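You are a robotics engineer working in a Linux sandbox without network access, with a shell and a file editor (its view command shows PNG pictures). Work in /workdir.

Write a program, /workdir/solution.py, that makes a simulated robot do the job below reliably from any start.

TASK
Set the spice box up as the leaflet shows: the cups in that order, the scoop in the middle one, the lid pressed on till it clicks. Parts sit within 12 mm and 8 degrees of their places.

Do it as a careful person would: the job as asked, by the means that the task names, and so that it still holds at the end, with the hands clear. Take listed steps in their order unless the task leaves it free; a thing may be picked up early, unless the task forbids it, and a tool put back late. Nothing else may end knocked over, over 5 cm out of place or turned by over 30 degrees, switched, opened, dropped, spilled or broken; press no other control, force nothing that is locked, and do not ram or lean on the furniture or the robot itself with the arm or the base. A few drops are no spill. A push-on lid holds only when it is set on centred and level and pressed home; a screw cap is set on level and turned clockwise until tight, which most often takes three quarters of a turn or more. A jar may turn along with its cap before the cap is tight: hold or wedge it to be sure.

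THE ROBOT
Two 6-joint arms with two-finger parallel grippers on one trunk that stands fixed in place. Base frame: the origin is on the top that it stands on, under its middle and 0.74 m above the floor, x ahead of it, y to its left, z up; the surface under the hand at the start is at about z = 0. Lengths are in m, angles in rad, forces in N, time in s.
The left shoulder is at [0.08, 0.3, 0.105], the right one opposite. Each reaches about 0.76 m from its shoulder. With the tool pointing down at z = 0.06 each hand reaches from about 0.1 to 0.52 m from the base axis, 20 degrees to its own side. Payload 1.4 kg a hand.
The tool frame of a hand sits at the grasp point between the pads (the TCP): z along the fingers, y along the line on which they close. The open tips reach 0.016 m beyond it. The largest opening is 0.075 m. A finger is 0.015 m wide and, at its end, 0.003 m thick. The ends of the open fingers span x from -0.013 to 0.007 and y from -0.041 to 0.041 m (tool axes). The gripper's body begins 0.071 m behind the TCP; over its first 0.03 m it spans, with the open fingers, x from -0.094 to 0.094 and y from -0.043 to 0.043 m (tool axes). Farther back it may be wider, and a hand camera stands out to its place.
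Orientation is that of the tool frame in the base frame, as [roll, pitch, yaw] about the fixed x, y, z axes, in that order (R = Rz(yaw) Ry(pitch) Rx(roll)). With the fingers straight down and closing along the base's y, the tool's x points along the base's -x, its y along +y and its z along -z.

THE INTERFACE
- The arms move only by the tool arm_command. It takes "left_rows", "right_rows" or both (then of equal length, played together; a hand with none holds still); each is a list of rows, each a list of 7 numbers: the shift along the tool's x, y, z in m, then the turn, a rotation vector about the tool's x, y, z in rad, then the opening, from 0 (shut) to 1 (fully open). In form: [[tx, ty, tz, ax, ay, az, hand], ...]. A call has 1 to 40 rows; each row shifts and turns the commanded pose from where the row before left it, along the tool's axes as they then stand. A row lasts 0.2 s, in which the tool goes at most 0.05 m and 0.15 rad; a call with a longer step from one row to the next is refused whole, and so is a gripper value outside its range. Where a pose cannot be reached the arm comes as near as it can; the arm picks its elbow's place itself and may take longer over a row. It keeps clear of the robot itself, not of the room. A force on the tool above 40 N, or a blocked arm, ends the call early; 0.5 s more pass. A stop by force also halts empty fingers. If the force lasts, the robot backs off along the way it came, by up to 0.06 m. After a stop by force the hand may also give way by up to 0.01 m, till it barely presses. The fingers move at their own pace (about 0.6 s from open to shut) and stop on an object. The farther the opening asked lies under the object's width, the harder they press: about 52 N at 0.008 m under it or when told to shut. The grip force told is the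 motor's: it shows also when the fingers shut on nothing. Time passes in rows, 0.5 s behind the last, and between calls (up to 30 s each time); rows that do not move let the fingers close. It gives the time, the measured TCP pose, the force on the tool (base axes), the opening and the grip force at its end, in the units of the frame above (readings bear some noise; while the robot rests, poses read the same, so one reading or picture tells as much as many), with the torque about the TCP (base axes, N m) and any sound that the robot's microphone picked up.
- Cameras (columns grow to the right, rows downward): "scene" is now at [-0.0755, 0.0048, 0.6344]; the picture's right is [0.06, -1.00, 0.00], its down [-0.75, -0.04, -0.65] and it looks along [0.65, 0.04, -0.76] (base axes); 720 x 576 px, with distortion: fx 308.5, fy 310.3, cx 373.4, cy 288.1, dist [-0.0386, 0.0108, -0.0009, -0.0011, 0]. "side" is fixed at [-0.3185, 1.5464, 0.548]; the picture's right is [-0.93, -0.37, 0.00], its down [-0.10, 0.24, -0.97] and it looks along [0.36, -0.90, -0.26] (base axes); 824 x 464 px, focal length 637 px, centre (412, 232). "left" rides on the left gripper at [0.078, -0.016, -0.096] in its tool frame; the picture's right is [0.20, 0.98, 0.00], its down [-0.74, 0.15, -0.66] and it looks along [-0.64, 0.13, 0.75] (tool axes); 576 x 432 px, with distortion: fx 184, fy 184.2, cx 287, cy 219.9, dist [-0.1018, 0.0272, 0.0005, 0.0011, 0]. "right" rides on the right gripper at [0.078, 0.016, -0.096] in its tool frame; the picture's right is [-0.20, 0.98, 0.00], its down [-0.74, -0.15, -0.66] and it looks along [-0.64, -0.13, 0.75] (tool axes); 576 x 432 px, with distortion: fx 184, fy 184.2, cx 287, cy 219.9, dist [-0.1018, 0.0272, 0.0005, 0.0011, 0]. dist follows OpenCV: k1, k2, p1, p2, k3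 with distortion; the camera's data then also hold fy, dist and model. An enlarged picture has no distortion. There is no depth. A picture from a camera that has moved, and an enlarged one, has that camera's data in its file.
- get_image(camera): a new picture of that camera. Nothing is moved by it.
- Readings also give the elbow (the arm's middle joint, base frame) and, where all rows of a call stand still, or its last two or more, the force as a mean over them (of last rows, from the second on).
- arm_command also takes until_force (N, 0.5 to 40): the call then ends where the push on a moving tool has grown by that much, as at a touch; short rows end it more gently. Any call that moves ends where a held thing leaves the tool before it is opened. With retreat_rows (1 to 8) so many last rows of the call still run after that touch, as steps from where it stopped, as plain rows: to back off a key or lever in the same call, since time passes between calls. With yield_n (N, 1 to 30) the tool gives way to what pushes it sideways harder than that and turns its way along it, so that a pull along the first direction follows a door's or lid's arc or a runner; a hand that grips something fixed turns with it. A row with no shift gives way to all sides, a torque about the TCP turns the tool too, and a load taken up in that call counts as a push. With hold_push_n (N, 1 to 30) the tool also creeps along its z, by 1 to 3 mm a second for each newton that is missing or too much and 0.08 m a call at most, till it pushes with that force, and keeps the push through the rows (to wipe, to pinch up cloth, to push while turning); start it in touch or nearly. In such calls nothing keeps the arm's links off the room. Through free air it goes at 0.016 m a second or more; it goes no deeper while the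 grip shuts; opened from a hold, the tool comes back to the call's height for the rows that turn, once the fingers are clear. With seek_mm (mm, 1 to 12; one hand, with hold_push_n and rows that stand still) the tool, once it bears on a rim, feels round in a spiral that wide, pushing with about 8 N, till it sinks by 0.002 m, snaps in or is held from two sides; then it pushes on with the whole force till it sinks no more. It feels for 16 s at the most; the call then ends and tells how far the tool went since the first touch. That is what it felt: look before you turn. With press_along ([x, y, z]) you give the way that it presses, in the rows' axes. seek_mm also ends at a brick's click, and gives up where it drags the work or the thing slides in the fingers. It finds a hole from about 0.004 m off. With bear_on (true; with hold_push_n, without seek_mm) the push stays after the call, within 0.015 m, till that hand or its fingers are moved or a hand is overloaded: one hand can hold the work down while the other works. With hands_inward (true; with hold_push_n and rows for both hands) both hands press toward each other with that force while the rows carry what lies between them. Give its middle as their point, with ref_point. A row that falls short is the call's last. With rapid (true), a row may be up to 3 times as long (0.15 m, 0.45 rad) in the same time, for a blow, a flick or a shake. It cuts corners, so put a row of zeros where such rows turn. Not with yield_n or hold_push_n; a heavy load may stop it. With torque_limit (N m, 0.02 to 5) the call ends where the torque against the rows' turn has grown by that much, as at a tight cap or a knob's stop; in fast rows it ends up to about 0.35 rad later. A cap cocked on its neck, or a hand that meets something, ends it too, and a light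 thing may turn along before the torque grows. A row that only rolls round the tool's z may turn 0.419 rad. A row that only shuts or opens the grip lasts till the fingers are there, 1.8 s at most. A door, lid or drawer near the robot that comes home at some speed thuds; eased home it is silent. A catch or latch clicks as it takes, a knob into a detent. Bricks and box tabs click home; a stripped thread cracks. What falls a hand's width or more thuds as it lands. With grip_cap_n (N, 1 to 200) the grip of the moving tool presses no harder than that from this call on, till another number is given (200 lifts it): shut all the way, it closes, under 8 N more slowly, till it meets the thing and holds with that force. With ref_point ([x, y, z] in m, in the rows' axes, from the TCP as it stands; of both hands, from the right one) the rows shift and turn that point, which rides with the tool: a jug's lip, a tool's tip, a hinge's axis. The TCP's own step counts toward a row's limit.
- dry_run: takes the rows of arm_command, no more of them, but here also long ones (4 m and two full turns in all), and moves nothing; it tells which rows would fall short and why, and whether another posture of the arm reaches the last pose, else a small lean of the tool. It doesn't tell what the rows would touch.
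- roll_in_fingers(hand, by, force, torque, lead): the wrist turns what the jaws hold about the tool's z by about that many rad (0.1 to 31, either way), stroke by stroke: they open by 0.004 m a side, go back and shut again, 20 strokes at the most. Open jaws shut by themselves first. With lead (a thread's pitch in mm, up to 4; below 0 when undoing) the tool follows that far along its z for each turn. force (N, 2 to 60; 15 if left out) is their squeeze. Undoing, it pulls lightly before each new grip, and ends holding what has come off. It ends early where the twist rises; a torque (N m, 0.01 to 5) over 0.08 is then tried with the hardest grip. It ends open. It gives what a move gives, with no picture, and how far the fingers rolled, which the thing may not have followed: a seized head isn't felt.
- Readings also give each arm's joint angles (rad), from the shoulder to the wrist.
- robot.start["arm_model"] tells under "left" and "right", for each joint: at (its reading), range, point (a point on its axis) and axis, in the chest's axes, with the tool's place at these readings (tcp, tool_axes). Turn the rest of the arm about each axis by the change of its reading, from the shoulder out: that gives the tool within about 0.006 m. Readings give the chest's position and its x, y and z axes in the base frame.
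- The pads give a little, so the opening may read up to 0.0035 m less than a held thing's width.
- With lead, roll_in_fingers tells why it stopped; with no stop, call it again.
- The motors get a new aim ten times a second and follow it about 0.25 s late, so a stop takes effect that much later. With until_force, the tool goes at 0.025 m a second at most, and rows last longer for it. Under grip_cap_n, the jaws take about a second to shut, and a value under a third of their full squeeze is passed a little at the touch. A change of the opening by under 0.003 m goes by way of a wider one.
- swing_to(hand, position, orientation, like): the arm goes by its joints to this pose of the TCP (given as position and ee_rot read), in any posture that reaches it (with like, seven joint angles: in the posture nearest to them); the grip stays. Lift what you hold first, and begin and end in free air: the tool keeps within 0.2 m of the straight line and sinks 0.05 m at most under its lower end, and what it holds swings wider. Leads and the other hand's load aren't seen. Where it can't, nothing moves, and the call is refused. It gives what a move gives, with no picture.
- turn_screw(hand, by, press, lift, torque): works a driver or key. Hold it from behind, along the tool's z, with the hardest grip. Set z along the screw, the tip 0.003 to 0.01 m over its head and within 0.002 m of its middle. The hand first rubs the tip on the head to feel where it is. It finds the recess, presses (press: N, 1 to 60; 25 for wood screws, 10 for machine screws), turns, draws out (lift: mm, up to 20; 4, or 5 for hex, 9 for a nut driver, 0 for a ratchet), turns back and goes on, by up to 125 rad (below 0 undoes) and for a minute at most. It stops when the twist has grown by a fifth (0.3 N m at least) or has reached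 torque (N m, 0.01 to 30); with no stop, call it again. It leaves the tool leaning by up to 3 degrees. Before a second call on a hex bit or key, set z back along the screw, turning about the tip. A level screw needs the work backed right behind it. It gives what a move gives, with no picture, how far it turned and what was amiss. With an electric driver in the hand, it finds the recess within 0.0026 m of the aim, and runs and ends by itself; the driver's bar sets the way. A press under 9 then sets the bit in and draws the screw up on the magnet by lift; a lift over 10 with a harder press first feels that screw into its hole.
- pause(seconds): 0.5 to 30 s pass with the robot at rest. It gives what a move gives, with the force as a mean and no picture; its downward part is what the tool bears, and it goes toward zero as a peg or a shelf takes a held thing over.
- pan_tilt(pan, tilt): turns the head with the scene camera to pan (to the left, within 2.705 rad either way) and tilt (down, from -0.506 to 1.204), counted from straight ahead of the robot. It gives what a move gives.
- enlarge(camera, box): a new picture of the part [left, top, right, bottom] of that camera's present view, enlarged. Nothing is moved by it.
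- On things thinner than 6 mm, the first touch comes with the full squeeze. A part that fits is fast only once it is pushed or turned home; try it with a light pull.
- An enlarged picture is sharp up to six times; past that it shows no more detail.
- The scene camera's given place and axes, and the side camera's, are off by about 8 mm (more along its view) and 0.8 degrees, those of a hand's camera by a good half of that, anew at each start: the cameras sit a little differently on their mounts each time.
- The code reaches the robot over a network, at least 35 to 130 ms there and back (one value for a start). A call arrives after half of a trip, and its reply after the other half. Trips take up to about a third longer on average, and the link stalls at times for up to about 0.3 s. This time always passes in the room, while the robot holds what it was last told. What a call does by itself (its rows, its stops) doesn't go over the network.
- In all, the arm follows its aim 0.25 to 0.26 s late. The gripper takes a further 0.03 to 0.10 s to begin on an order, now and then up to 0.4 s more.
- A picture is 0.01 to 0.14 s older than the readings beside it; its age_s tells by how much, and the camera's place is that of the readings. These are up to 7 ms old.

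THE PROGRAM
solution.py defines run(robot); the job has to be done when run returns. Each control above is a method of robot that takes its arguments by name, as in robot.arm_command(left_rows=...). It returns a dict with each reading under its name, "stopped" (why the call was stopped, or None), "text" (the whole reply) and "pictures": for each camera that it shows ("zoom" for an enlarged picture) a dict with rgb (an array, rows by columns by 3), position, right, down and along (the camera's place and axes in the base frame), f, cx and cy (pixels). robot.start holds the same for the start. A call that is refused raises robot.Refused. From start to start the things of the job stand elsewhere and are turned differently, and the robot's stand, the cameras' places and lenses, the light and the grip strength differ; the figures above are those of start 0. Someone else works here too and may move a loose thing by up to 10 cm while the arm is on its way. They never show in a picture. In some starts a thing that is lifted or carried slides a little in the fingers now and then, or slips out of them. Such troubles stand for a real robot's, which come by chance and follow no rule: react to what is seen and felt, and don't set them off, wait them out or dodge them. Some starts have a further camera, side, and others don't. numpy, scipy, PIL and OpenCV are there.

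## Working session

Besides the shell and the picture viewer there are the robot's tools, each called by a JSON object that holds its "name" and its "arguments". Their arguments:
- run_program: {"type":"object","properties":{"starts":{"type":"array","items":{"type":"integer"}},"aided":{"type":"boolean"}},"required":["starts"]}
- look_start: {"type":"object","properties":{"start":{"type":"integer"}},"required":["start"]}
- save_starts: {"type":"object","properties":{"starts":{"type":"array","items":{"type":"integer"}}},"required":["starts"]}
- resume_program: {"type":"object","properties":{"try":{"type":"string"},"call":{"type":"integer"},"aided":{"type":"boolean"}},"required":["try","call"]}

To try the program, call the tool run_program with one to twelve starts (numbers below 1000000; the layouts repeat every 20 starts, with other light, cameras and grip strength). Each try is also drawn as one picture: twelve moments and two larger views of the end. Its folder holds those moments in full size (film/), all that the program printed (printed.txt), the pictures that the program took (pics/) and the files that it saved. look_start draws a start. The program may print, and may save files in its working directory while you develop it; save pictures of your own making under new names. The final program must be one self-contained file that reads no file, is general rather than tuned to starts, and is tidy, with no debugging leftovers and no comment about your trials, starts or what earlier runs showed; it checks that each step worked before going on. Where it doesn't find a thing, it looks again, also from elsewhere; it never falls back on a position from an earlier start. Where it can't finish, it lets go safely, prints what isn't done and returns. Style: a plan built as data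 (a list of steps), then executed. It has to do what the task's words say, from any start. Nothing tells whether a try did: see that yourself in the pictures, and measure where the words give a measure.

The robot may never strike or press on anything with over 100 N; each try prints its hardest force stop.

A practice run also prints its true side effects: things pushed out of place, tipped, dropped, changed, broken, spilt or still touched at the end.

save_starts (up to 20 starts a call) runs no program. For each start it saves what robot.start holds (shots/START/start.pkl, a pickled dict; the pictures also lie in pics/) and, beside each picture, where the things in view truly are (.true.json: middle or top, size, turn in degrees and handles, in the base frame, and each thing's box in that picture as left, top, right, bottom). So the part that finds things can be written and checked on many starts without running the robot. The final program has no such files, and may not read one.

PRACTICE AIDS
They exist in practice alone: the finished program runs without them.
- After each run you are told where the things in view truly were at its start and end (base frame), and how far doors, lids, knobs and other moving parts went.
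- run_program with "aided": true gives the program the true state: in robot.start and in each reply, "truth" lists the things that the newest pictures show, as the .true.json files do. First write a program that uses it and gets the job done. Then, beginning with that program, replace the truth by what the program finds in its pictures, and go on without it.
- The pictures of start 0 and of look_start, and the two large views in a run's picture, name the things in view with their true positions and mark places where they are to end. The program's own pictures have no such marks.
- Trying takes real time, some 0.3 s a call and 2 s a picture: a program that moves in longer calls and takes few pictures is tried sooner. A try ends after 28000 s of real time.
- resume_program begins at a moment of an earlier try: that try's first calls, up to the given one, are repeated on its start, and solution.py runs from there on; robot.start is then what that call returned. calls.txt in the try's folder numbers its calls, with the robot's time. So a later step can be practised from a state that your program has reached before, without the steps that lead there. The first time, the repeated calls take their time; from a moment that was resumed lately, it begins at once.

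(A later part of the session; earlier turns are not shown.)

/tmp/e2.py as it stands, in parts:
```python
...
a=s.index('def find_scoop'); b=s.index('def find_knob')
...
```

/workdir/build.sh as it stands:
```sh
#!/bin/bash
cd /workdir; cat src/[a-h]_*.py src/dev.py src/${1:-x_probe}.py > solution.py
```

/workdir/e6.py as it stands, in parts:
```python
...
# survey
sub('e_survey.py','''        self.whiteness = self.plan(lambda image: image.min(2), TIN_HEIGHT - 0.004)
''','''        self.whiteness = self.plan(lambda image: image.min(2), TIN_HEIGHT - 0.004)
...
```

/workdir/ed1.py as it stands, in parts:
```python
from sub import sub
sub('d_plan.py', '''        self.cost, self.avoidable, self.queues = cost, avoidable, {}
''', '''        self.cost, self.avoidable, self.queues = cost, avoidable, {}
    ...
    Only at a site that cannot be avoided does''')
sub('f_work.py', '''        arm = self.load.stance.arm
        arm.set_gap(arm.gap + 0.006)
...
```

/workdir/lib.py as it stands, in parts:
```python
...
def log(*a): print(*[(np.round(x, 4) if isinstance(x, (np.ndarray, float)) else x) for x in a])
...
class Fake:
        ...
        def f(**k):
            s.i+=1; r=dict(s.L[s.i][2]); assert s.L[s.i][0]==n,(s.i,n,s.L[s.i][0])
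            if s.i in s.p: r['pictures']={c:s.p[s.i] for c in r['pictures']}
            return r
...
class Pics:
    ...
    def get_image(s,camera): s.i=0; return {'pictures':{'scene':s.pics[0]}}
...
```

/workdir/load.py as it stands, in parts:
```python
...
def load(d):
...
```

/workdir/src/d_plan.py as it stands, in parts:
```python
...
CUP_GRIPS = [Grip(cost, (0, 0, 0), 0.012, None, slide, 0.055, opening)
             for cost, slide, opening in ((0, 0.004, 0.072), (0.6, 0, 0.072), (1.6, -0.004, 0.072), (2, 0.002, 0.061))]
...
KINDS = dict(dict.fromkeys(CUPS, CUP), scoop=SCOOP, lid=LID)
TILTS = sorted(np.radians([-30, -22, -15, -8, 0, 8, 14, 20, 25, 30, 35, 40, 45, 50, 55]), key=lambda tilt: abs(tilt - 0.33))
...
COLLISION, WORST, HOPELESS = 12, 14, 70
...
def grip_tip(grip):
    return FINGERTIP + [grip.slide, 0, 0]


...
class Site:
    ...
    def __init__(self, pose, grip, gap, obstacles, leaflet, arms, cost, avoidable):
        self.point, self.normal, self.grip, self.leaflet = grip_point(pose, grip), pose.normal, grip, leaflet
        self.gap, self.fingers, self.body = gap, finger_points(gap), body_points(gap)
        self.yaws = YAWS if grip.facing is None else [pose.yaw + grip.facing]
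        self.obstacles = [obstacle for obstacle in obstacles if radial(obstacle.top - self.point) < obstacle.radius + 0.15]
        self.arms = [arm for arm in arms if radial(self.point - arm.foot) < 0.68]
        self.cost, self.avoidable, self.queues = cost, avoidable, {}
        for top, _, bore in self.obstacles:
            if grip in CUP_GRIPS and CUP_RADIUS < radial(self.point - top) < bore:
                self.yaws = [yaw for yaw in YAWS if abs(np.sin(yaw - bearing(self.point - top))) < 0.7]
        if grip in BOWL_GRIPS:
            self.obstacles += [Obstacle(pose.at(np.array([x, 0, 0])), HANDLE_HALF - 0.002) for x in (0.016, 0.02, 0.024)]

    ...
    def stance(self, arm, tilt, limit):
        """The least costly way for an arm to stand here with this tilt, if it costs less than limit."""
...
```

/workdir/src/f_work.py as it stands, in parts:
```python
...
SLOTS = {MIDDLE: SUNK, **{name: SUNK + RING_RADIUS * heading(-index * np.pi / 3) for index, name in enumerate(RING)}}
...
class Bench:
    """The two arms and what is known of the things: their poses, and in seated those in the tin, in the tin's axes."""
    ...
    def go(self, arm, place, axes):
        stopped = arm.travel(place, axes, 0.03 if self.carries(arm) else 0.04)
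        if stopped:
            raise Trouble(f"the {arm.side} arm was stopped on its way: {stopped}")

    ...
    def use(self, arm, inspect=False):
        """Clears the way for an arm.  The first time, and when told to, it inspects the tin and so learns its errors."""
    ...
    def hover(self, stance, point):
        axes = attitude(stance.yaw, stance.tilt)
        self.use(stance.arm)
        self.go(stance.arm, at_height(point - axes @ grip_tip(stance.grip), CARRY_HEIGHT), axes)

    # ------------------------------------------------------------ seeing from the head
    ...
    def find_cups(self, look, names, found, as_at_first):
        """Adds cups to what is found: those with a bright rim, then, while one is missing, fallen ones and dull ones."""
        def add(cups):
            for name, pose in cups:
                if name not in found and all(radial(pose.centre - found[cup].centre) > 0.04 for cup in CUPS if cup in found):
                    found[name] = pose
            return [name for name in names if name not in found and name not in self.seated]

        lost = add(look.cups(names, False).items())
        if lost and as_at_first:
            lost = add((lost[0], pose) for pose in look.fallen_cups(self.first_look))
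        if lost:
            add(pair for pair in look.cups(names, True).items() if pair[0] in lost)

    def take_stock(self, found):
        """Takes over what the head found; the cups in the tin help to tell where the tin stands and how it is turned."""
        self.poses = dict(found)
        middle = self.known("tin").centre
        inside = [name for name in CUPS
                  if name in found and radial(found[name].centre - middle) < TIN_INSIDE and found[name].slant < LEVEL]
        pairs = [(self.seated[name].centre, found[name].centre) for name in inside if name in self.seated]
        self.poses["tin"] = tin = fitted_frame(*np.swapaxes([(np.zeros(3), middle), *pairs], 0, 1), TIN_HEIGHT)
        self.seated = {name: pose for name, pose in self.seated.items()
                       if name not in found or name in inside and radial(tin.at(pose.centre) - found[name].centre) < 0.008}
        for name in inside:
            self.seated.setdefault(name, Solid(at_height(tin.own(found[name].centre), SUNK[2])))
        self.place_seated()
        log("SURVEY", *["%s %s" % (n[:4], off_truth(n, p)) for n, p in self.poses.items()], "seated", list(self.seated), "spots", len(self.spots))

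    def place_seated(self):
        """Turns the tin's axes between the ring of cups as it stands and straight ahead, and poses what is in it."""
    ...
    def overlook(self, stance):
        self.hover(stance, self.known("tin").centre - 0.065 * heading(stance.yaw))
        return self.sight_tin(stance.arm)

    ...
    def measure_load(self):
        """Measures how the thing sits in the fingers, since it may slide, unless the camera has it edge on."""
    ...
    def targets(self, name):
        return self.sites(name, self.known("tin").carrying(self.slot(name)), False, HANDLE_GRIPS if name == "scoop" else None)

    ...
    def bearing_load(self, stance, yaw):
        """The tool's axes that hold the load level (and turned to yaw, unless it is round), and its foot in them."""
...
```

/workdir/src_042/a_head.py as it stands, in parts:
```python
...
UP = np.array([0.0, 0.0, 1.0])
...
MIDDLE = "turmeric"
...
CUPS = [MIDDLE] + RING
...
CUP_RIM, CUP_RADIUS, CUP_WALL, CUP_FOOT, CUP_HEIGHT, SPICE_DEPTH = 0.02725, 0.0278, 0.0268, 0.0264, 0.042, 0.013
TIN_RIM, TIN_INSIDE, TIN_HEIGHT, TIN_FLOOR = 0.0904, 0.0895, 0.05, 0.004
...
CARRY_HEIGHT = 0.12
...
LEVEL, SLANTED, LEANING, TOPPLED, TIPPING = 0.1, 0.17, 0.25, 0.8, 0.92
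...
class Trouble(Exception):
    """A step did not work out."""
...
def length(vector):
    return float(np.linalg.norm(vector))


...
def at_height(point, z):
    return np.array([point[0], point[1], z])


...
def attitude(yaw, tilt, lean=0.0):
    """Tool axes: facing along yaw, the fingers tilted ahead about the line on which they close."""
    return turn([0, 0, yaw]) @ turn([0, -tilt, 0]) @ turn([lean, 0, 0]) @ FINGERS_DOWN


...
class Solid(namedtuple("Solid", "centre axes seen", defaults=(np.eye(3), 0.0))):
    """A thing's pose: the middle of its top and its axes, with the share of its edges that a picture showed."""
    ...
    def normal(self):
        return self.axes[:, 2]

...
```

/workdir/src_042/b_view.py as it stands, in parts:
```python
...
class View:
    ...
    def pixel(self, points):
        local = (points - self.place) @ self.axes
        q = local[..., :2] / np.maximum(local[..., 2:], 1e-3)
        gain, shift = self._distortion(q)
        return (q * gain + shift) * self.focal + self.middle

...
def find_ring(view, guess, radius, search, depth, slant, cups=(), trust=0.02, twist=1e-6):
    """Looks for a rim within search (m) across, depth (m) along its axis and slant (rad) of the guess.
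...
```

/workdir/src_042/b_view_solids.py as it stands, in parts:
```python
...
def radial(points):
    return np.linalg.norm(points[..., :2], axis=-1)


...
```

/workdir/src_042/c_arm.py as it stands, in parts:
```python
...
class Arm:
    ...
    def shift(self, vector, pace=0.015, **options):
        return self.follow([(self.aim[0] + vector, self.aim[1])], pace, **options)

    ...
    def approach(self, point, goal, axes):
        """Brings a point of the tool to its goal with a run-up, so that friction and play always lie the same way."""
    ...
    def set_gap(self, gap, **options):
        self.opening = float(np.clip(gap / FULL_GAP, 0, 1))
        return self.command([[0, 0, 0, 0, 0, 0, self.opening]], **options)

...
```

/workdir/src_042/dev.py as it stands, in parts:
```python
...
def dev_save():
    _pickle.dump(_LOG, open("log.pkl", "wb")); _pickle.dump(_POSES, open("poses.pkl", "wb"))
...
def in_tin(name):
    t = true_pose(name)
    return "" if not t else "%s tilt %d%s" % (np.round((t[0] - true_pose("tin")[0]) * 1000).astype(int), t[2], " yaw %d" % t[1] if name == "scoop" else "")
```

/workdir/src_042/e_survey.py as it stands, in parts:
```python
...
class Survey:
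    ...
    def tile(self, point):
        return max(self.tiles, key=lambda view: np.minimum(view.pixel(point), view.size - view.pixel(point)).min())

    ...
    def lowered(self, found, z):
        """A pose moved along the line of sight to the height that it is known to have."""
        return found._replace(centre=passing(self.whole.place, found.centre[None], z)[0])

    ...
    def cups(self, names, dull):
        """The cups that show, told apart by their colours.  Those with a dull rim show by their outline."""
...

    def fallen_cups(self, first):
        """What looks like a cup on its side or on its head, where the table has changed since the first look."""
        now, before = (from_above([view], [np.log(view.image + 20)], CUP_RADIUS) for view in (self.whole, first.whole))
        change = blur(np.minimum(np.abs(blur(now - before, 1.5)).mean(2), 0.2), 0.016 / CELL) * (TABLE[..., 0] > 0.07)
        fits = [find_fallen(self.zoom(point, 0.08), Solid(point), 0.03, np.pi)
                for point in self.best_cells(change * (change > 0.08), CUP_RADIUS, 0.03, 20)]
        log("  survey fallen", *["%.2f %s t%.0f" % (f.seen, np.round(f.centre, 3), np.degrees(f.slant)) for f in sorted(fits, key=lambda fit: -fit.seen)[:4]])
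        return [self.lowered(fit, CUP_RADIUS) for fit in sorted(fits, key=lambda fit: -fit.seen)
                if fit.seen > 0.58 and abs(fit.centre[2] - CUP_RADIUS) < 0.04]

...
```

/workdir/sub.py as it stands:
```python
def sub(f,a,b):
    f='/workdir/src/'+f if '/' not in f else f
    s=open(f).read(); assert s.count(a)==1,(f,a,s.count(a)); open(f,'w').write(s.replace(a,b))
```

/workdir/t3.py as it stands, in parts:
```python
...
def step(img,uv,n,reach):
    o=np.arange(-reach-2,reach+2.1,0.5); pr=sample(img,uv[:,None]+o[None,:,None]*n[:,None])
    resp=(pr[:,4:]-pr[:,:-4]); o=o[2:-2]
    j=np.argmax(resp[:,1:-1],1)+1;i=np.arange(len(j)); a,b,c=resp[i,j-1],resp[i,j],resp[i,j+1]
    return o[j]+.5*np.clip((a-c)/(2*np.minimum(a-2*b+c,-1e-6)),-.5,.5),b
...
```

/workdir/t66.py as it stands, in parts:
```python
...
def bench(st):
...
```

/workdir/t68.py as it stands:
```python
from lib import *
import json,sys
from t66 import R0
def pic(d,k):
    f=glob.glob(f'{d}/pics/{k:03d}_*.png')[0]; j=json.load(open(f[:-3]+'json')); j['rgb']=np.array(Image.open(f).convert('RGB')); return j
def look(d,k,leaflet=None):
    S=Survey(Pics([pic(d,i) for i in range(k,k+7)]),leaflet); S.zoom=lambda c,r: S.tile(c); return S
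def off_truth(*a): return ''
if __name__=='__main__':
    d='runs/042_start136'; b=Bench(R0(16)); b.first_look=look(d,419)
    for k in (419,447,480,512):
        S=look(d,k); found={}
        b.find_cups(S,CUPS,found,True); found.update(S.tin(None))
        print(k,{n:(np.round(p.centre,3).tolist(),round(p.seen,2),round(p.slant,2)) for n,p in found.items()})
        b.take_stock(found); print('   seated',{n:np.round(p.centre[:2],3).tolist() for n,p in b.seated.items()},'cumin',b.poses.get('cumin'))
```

```bash
cd /workdir && cat > t70.py <<'EOF'
from t68 import *
S=look('runs/042_start136',447); p=np.array([.37,-.05,.06]); v=S.tile(p); q=v.pixel(p).astype(int)
im=v.image[max(q[1]-120,0):q[1]+120,q[0]-150:q[0]+150].astype(np.uint8)
cv2.imwrite('/tmp/a.png',cv2.resize(im[...,::-1],None,fx=2.5,fy=2.5,interpolation=cv2.INTER_CUBIC))
for x in (.32,.33,.34,.35):
  for y in (-.06,-.07):
    for s,sl,tr in ((.008,.3,.01),):
        g=find_ring(v,Solid(np.array([x,y,.086])),CUP_RIM,s,0.0,sl,trust=tr); print(x,y,g.centre,round(g.seen,2),np.degrees(g.normal[:2]))
EOF
python t70.py; grep -i "cumin" runs/042_start136/printed.txt | tail -1
```

```text
0.32 -0.06 [ 0.3358 -0.0605  0.0893] 1.0 [ -3.9711 -23.9294]
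0.32 -0.07 [ 0.3357 -0.0604  0.0895] 1.0 [ -3.8352 -23.9312]
0.33 -0.06 [ 0.336  -0.0605  0.0891] 1.0 [ -4.0563 -23.9495]
0.33 -0.07 [ 0.3361 -0.0605  0.089 ] 1.0 [ -4.0924 -23.9678]
0.34 -0.06 [ 0.336  -0.0605  0.089 ] 1.0 [ -4.0715 -23.9453]
0.34 -0.07 [ 0.3361 -0.0605  0.0889] 1.0 [ -4.1055 -23.969 ]
0.35 -0.06 [ 0.3361 -0.0605  0.089 ] 1.0 [ -4.0855 -23.954 ]
0.35 -0.07 [ 0.336  -0.0605  0.0891] 1.0 [ -4.1086 -23.9837]
Not done: put the cumin cup in its place; lay the scoop in the middle cup; press the lid on till it clicks.
```

View /tmp/a.png

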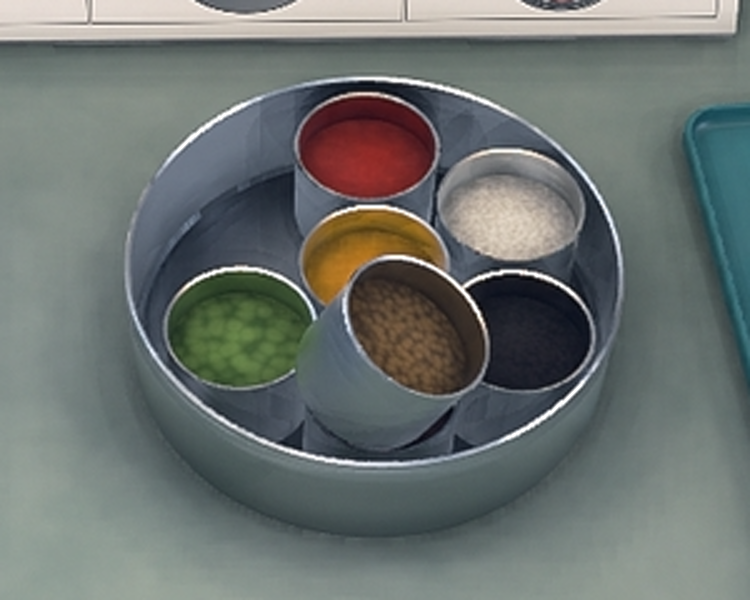

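```bash
cd /workdir && cat > ed2.py <<'EOF'
from sub import sub
sub('d_plan.py', "if grip in CUP_GRIPS and CUP_RADIUS < radial(self.point - top) < bore:", "if grip in CUP_GRIPS and CUP_RADIUS < radial(self.point - top) < bore and self.point[2] < top[2]:")
sub('e_survey.py', '''    def fallen_cups(self, first):
''', '''    def perched_cups(self, below):
        """What looks like a cup that stands or leans on one of the cups whose places are given."""
        z = TIN_FLOOR + 2 * CUP_HEIGHT
        fits = [find_ring(self.tile(point), Solid(at_height(point, z)), CUP_RIM, 0.03, 0.0, 0.5, trust=0.005) for point in below]
        log("  survey perched", *["%.2f %s t%.0f" % (f.seen, np.round(f.centre, 3), np.degrees(f.slant)) for f in fits])
        return [self.lowered(fit, z) for fit in sorted(fits, key=lambda fit: -fit.seen)
                if fit.seen > 0.8 and abs(fit.centre[2] - z) < 0.02]

    def fallen_cups(self, first):
''')
sub('f_work.py', '''        """Adds cups to what is found: those with a bright rim, then, while one is missing, fallen ones and dull ones."""
        def add(cups):
            for name, pose in cups:
                if name not in found and all(radial(pose.centre - found[cup].centre) > 0.04 for cup in CUPS if cup in found):
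                    found[name] = pose
            return [name for name in names if name not in found and name not in self.seated]

        lost = add(look.cups(names, False).items())
''', '''        """Adds cups to what is found: those with a bright rim, then, while one is missing, perched, fallen and dull ones."""
        def add(cups):
            for name, pose in cups:
                taken = {cup: self.poses[cup] for cup in self.poses if cup in self.seated and name not in self.seated}
                taken.update(found)
                if name not in found and all(length(pose.centre - taken[cup].centre) > 0.04 for cup in CUPS if cup in taken):
                    found[name] = pose
            return [name for name in names if name not in found and name not in self.seated]

        lost = add(look.cups(names, False).items())
        if lost:
            lost = add((lost[0], pose) for pose in look.perched_cups([self.poses[cup].centre for cup in CUPS if cup in self.poses]))
''')
sub('f_work.py', '''        inside = [name for name in CUPS
                  if name in found and radial(found[name].centre - middle) < TIN_INSIDE and found[name].slant < LEVEL]
''', '''        inside = [name for name in CUPS if name in found and radial(found[name].centre - middle) < TIN_INSIDE
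                  and found[name].slant < LEVEL and found[name].centre[2] < TIN_HEIGHT]
''')
sub('f_work.py', '''        axes = attitude(stance.yaw, stance.tilt)
        self.use(stance.arm)
        self.go(stance.arm, at_height(point - axes @ grip_tip(stance.grip), CARRY_HEIGHT), axes)
''', '''        axes = attitude(stance.yaw, stance.tilt)
        self.use(stance.arm)
        self.go(stance.arm, at_height(point - axes @ grip_tip(stance.grip), max(CARRY_HEIGHT, point[2] + 0.065)), axes)
''')
EOF
python ed2.py; cat > src/x_perch.py <<'EOF'
_run = run
_leave = Bench.leave_cup
_DONE = []
def _perch(self, stance):
    if self.load.name != "coconut" or _DONE:
        return _leave(self, stance)
    _DONE.append(1)
    arm = stance.arm
    self.overlook(stance)
    self.measure_load()
    k = int(abs(self.poses["tin"].centre[1]) * 1e4) % 3
    goal = self.poses[MIDDLE].centre + [[0.002, 0, 0], [0.008, 0.004, 0], [-0.003, -0.010, 0]][k]
    axes, foot = self.bearing_load(stance, 0)
    arm.approach(foot, goal + 0.012 * UP, axes)
    arm.set_gap(0.075)
    arm.shift(0.04 * UP)
    self.robot.get_image(camera="scene")
    log("PERCHED", k, in_tin("coconut"))
    raise Trouble("perched")
PLAN = [step._replace(leave=_perch) for step in PLAN[:3]]
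def run(robot):
    robot = Spy(robot)
    try:
        _run(robot)
        robot.get_image(camera="scene")
        log("END", *["%s %s" % (n[:4], in_tin(n)) for n in KINDS])
    finally:
        dev_save()
EOF
(timeout 100 python t68.py 2>&1 | sed 's/np.float..//g' | grep -v "^ *\[" | cut -c1-420 | tail -16 > /tmp/p1.txt & timeout 100 python t66.py 15 12 > /tmp/p2.txt; wait); cat /tmp/p1.txt /tmp/p2.txt
```

```text
  survey tin [0.9076 0.422  0.2674]
447 {'chilli': ([0.461, -0.051, 0.044], (0.91), 0.0), 'mustard': ([0.369, -0.102, 0.044], (0.76), 0.0), 'cardamom': ([0.372, -0.001, 0.044], (0.89), 0.0), 'cumin': ([0.337, -0.061, 0.088], (1.0), 0.44), 'tin': ([0.398, -0.051, 0.05], (0.91), 0.0)}
SURVEY chil  must  card  cumi  tin  turm  coco  pink  seated ['turmeric', 'chilli', 'coconut', 'mustard', 'pink salt', 'cardamom'] spots 0
   seated {'turmeric': [0.003, -0.001], 'chilli': [0.062, -0.0], 'coconut': [0.032, -0.054], 'mustard': [-0.03, -0.051], 'pink salt': [-0.057, -0.001], 'cardamom': [-0.027, 0.05]} cumin Solid(centre=array([ 0.3368, -0.0606,  0.088 ]), axes=array([[ 0.9973, -0.0156, -0.0712],
  survey cups [0.8854 0.9167 0.7396 0.75  ] [0.5    0.0807 0.5    0.1837 0.5    0.101  0.2123]
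  survey perched 0.66 [ 0.426 -0.047  0.081] t3 0.53 [ 0.448 -0.051  0.087] t37 0.57 [ 0.427 -0.086  0.094] t33 0.61 [ 0.394 -0.096  0.081] t6 1.00 [ 0.336 -0.06   0.089] t25 0.60 [ 0.342 -0.002  0.082] t3 1.00 [ 0.336 -0.06   0.089] t25
  survey tin [0.9009 0.4216]
480 {'chilli': ([0.461, -0.051, 0.044], (0.92), 0.0), 'mustard': ([0.369, -0.102, 0.044], (0.75), 0.0), 'cardamom': ([0.372, -0.001, 0.044], (0.89), 0.0), 'cumin': ([0.337, -0.061, 0.088], (1.0), 0.44), 'tin': ([0.398, -0.051, 0.05], (0.9), 0.0)}
SURVEY chil  must  card  cumi  tin  turm  coco  pink  seated ['turmeric', 'chilli', 'coconut', 'mustard', 'pink salt', 'cardamom'] spots 0
   seated {'turmeric': [0.003, -0.001], 'chilli': [0.062, -0.0], 'coconut': [0.032, -0.054], 'mustard': [-0.03, -0.051], 'pink salt': [-0.057, -0.001], 'cardamom': [-0.027, 0.05]} cumin Solid(centre=array([ 0.3369, -0.0606,  0.088 ]), axes=array([[ 0.9974, -0.0155, -0.0706],
  survey cups [0.8854 0.9167 0.7292 0.75  ] [0.5    0.0943 0.5    0.1787 0.5    0.0985 0.2279]
  survey perched 0.65 [ 0.427 -0.047  0.08 ] t3 0.55 [ 0.449 -0.051  0.087] t37 0.56 [ 0.428 -0.086  0.093] t33 0.61 [ 0.395 -0.096  0.08 ] t6 1.00 [ 0.336 -0.061  0.089] t25 0.60 [ 0.342 -0.002  0.082] t3 1.00 [ 0.336 -0.06   0.089] t25
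  survey tin [0.9005 0.4261 0.2625]
512 {'chilli': ([0.461, -0.051, 0.044], (0.92), 0.0), 'mustard': ([0.369, -0.102, 0.044], (0.75), 0.0), 'cardamom': ([0.372, -0.001, 0.044], (0.89), 0.0), 'cumin': ([0.337, -0.061, 0.088], (1.0), 0.44), 'tin': ([0.398, -0.051, 0.05], (0.9), 0.0)}
SURVEY chil  must  card  cumi  tin  turm  coco  pink  seated ['turmeric', 'chilli', 'coconut', 'mustard', 'pink salt', 'cardamom'] spots 0
   seated {'turmeric': [0.003, -0.001], 'chilli': [0.062, -0.0], 'coconut': [0.032, -0.054], 'mustard': [-0.03, -0.051], 'pink salt': [-0.057, -0.001], 'cardamom': [-0.027, 0.05]} cumin Solid(centre=array([ 0.3368, -0.0606,  0.088 ]), axes=array([[ 0.9973, -0.0158, -0.0721],
15 r25/+4 0.2(0.0) r10   l35/+4 10.0(7.0) r10  r20/+4 0.2(0.1) r19   l25/+4 0.3(0.2) r19   l20/+4 0.2(0.2) r20   l35/+0 11.3(7.7) r0  
12 l30/+4 1.0(0.1) r20   r14/+4 0.6(0.5) r30   r35/+4 3.6(0.5) r9    l20/+4 0.3(0.2) r19   l20/+4 0.2(0.2) r20   l30/-4 7.0(4.5) r0   
```

```bash
cd /workdir && cat > t71.py <<'EOF'
from t66 import *
for st in map(int,sys.argv[1:]):
    b=bench(st); o=[]
    for n in CUPS:
        if n in ('cardamom','cumin','coconut','pink salt'):
            tg=b.targets(n); best=None; limit=WORST
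            for tilt in TILTS[:9]:
                for g in tg:
                    for a in tg[g].arms:
                        c=g.cost+((tilt-.3)/.35)**2+(max(tilt-.45,0)/.11)**2
                        e=tg[g].stance(a,tilt,limit-c)
                        if e: limit=c+e.cost; best=e
            o.append("%s %s%d %.1f"%(n[:4],best.arm.side[0],round(np.degrees(best.tilt)),limit) if best else n+' NONE')
        b.seated[n]=Solid(SLOTS[n]); b.place_seated()
    print("%2d"%st,*[x.ljust(18) for x in o],flush=True)
EOF
(timeout 900 python t71.py $(seq 0 19) > /tmp/p3.txt 2>&1 &) ; ./build.sh x_perch
```

```text
(no output)
```

{"name": "run_program", "arguments": {"starts": [16,3,11], "aided": true}}

```text
start 16: the program ran to its end; ended at 2024 s after 1302 calls; force stops 0; side effects: none; picture: runs/044_start16/film.png
truly, at the start (base frame, m): round spice tin middle [0.393, -0.047, 0.025], turned -102.0 degrees; turmeric cup middle [0.168, 0.326, 0.021], turned 70.0 degrees; red chilli cup middle [0.196, 0.167, 0.021], turned 170.0 degrees; coconut cup middle [0.183, 0.073, 0.021], turned 91.0 degrees; mustard seed cup middle [0.382, 0.278, 0.025], turned 90.0 degrees; pink salt cup middle [0.486, 0.267, 0.025], turned 76.0 degrees; cardamom cup middle [0.179, -0.106, 0.021], turned -109.0 degrees; cumin cup middle [0.384, 0.358, 0.025], turned -14.0 degrees; spice scoop middle [0.202, -0.393, 0.006], turned 37.0 degrees; spice tin lid middle [0.399, -0.298, 0.023], turned -86.0 degrees; blue tray middle [0.388, 0.257, 0.006], turned -89.0 degrees; teal tray middle [0.383, -0.329, 0.006], turned -86.0 degrees; leaflet middle [0.647, -0.003, 0.133], turned -90.0 degrees
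truly, at the end (base frame, m): round spice tin middle [0.393, -0.047, 0.025], turned -102.0 degrees; turmeric cup middle [0.394, -0.047, 0.025], turned 79.0 degrees; red chilli cup middle [0.451, -0.048, 0.025], turned 99.0 degrees; coconut cup middle [0.389, -0.059, 0.067], turned 115.0 degrees; mustard seed cup middle [0.382, 0.278, 0.025], turned 90.0 degrees; pink salt cup middle [0.486, 0.267, 0.025], turned 76.0 degrees; cardamom cup middle [0.179, -0.106, 0.021], turned -109.0 degrees; cumin cup middle [0.384, 0.358, 0.025], turned -14.0 degrees; spice scoop middle [0.202, -0.393, 0.006], turned 37.0 degrees; spice tin lid middle [0.399, -0.298, 0.023], turned -86.0 degrees
Trouble at 'put the turmeric cup in its place': the hand's camera does not find the tin where it was.
Trouble at 'put the coconut cup in its place': perched.
Trouble at 'put the coconut cup in its place': the coconut is nowhere to be seen.
Trouble at 'put the coconut cup in its place': the coconut is nowhere to be seen.
Trouble at 'put the coconut cup in its place': the coconut is nowhere to be seen.
Trouble at 'put the coconut cup in its place': the coconut is nowhere to be seen.
Trouble at 'put the coconut cup in its place': the coconut is nowhere to be seen.
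Trouble at 'put the coconut cup in its place': the coconut is nowhere to be seen.
Trouble at 'put the coconut cup in its place': the coconut is nowhere to be seen.
Trouble at 'put the coconut cup in its place': the coconut is nowhere to be seen.
Not done: put the coconut cup in its place.

start 3: the program ran to its end; ended at 1877 s after 1161 calls; force stops 0; side effects: none; picture: runs/044_start3/film.png
truly, at the start (base frame, m): round spice tin middle [0.363, 0.008, 0.025], turned 9.0 degrees; turmeric cup middle [0.189, 0.137, 0.021], turned -30.0 degrees; red chilli cup middle [0.357, 0.47, 0.021], turned -16.0 degrees; coconut cup middle [0.414, 0.237, 0.025], turned 96.0 degrees; mustard seed cup middle [0.204, 0.038, 0.021], turned -83.0 degrees; pink salt cup middle [0.216, 0.33, 0.021], turned 100.0 degrees; cardamom cup middle [0.16, 0.235, 0.021], turned -18.0 degrees; cumin cup middle [0.391, 0.315, 0.025], turned -175.0 degrees; spice scoop middle [0.164, -0.219, 0.006], turned 155.0 degrees; spice tin lid middle [0.41, -0.232, 0.023], turned -90.0 degrees; blue tray middle [0.38, 0.28, 0.006], turned -88.0 degrees; teal tray middle [0.392, -0.262, 0.006], turned -90.0 degrees; leaflet middle [0.648, 0.007, 0.133], turned -91.0 degrees
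truly, at the end (base frame, m): round spice tin middle [0.363, 0.008, 0.025], turned 9.0 degrees; turmeric cup middle [0.365, 0.009, 0.025], turned -52.0 degrees; red chilli cup middle [0.421, 0.008, 0.025], turned -45.0 degrees; coconut cup middle [0.365, 0.009, 0.065], turned 33.0 degrees; mustard seed cup middle [0.204, 0.038, 0.021], turned -83.0 degrees; pink salt cup middle [0.216, 0.33, 0.021], turned 100.0 degrees; cardamom cup middle [0.16, 0.235, 0.021], turned -18.0 degrees; cumin cup middle [0.391, 0.315, 0.025], turned -175.0 degrees; spice scoop middle [0.164, -0.219, 0.006], turned 155.0 degrees; spice tin lid middle [0.41, -0.232, 0.023], turned -90.0 degrees
Trouble at 'put the coconut cup in its place': perched.
Trouble at 'put the coconut cup in its place': the coconut is nowhere to be seen.
Trouble at 'put the coconut cup in its place': the coconut is nowhere to be seen.
Trouble at 'put the coconut cup in its place': the coconut is nowhere to be seen.
Trouble at 'put the coconut cup in its place': the coconut is nowhere to be seen.
Trouble at 'put the coconut cup in its place': the coconut is nowhere to be seen.
Trouble at 'put the coconut cup in its place': the coconut is nowhere to be seen.
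Trouble at 'put the coconut cup in its place': the coconut is nowhere to be seen.
Trouble at 'put the coconut cup in its place': the coconut is nowhere to be seen.
Not done: put the coconut cup in its place.

start 11: the program ran to its end; ended at 410 s after 194 calls; force stops 0; side effects: none; picture: runs/044_start11/film.png
truly, at the start (base frame, m): round spice tin middle [0.259, -0.077, 0.025], turned -170.0 degrees; turmeric cup middle [0.27, 0.177, 0.025], turned 143.0 degrees; red chilli cup middle [0.465, -0.021, 0.021], turned -145.0 degrees; coconut cup middle [0.615, 0.254, 0.021], turned -17.0 degrees; mustard seed cup middle [0.204, 0.089, 0.021], turned 176.0 degrees; pink salt cup middle [0.452, 0.229, 0.025], turned -90.0 degrees; cardamom cup middle [0.356, 0.369, 0.021], turned 66.0 degrees; cumin cup middle [0.368, 0.212, 0.025], turned 29.0 degrees; spice scoop middle [0.326, -0.565, 0.006], turned -91.0 degrees; spice tin lid middle [0.387, -0.32, 0.023], turned -90.0 degrees; teal tray middle [0.369, -0.35, 0.006], turned -90.0 degrees; blue tray middle [0.369, 0.185, 0.006], turned -90.0 degrees; leaflet middle [0.628, -0.082, 0.133], turned -90.0 degrees; tea masala tin middle [0.429, 0.292, -0.281], turned -96.0 degrees; pickle jar middle [0.429, 0.388, -0.28], turned -82.0 degrees; sev box middle [0.326, 0.292, -0.293], turned -87.0 degrees
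truly, at the end (base frame, m): round spice tin middle [0.259, -0.077, 0.025], turned -170.0 degrees; turmeric cup middle [0.259, -0.076, 0.025], turned 114.0 degrees; red chilli cup middle [0.317, -0.079, 0.025], turned -166.0 degrees; coconut cup middle [0.287, -0.128, 0.025], turned -116.0 degrees; mustard seed cup middle [0.204, 0.089, 0.021], turned 176.0 degrees; pink salt cup middle [0.452, 0.229, 0.025], turned -90.0 degrees; cardamom cup middle [0.356, 0.369, 0.021], turned 66.0 degrees; cumin cup middle [0.368, 0.212, 0.025], turned 29.0 degrees; spice scoop middle [0.326, -0.565, 0.006], turned -91.0 degrees; spice tin lid middle [0.387, -0.32, 0.023], turned -90.0 degrees
Trouble at 'put the coconut cup in its place': the hand's camera does not find the coconut where it was.
Trouble at 'put the coconut cup in its place': perched.
The spice box is set up.
```

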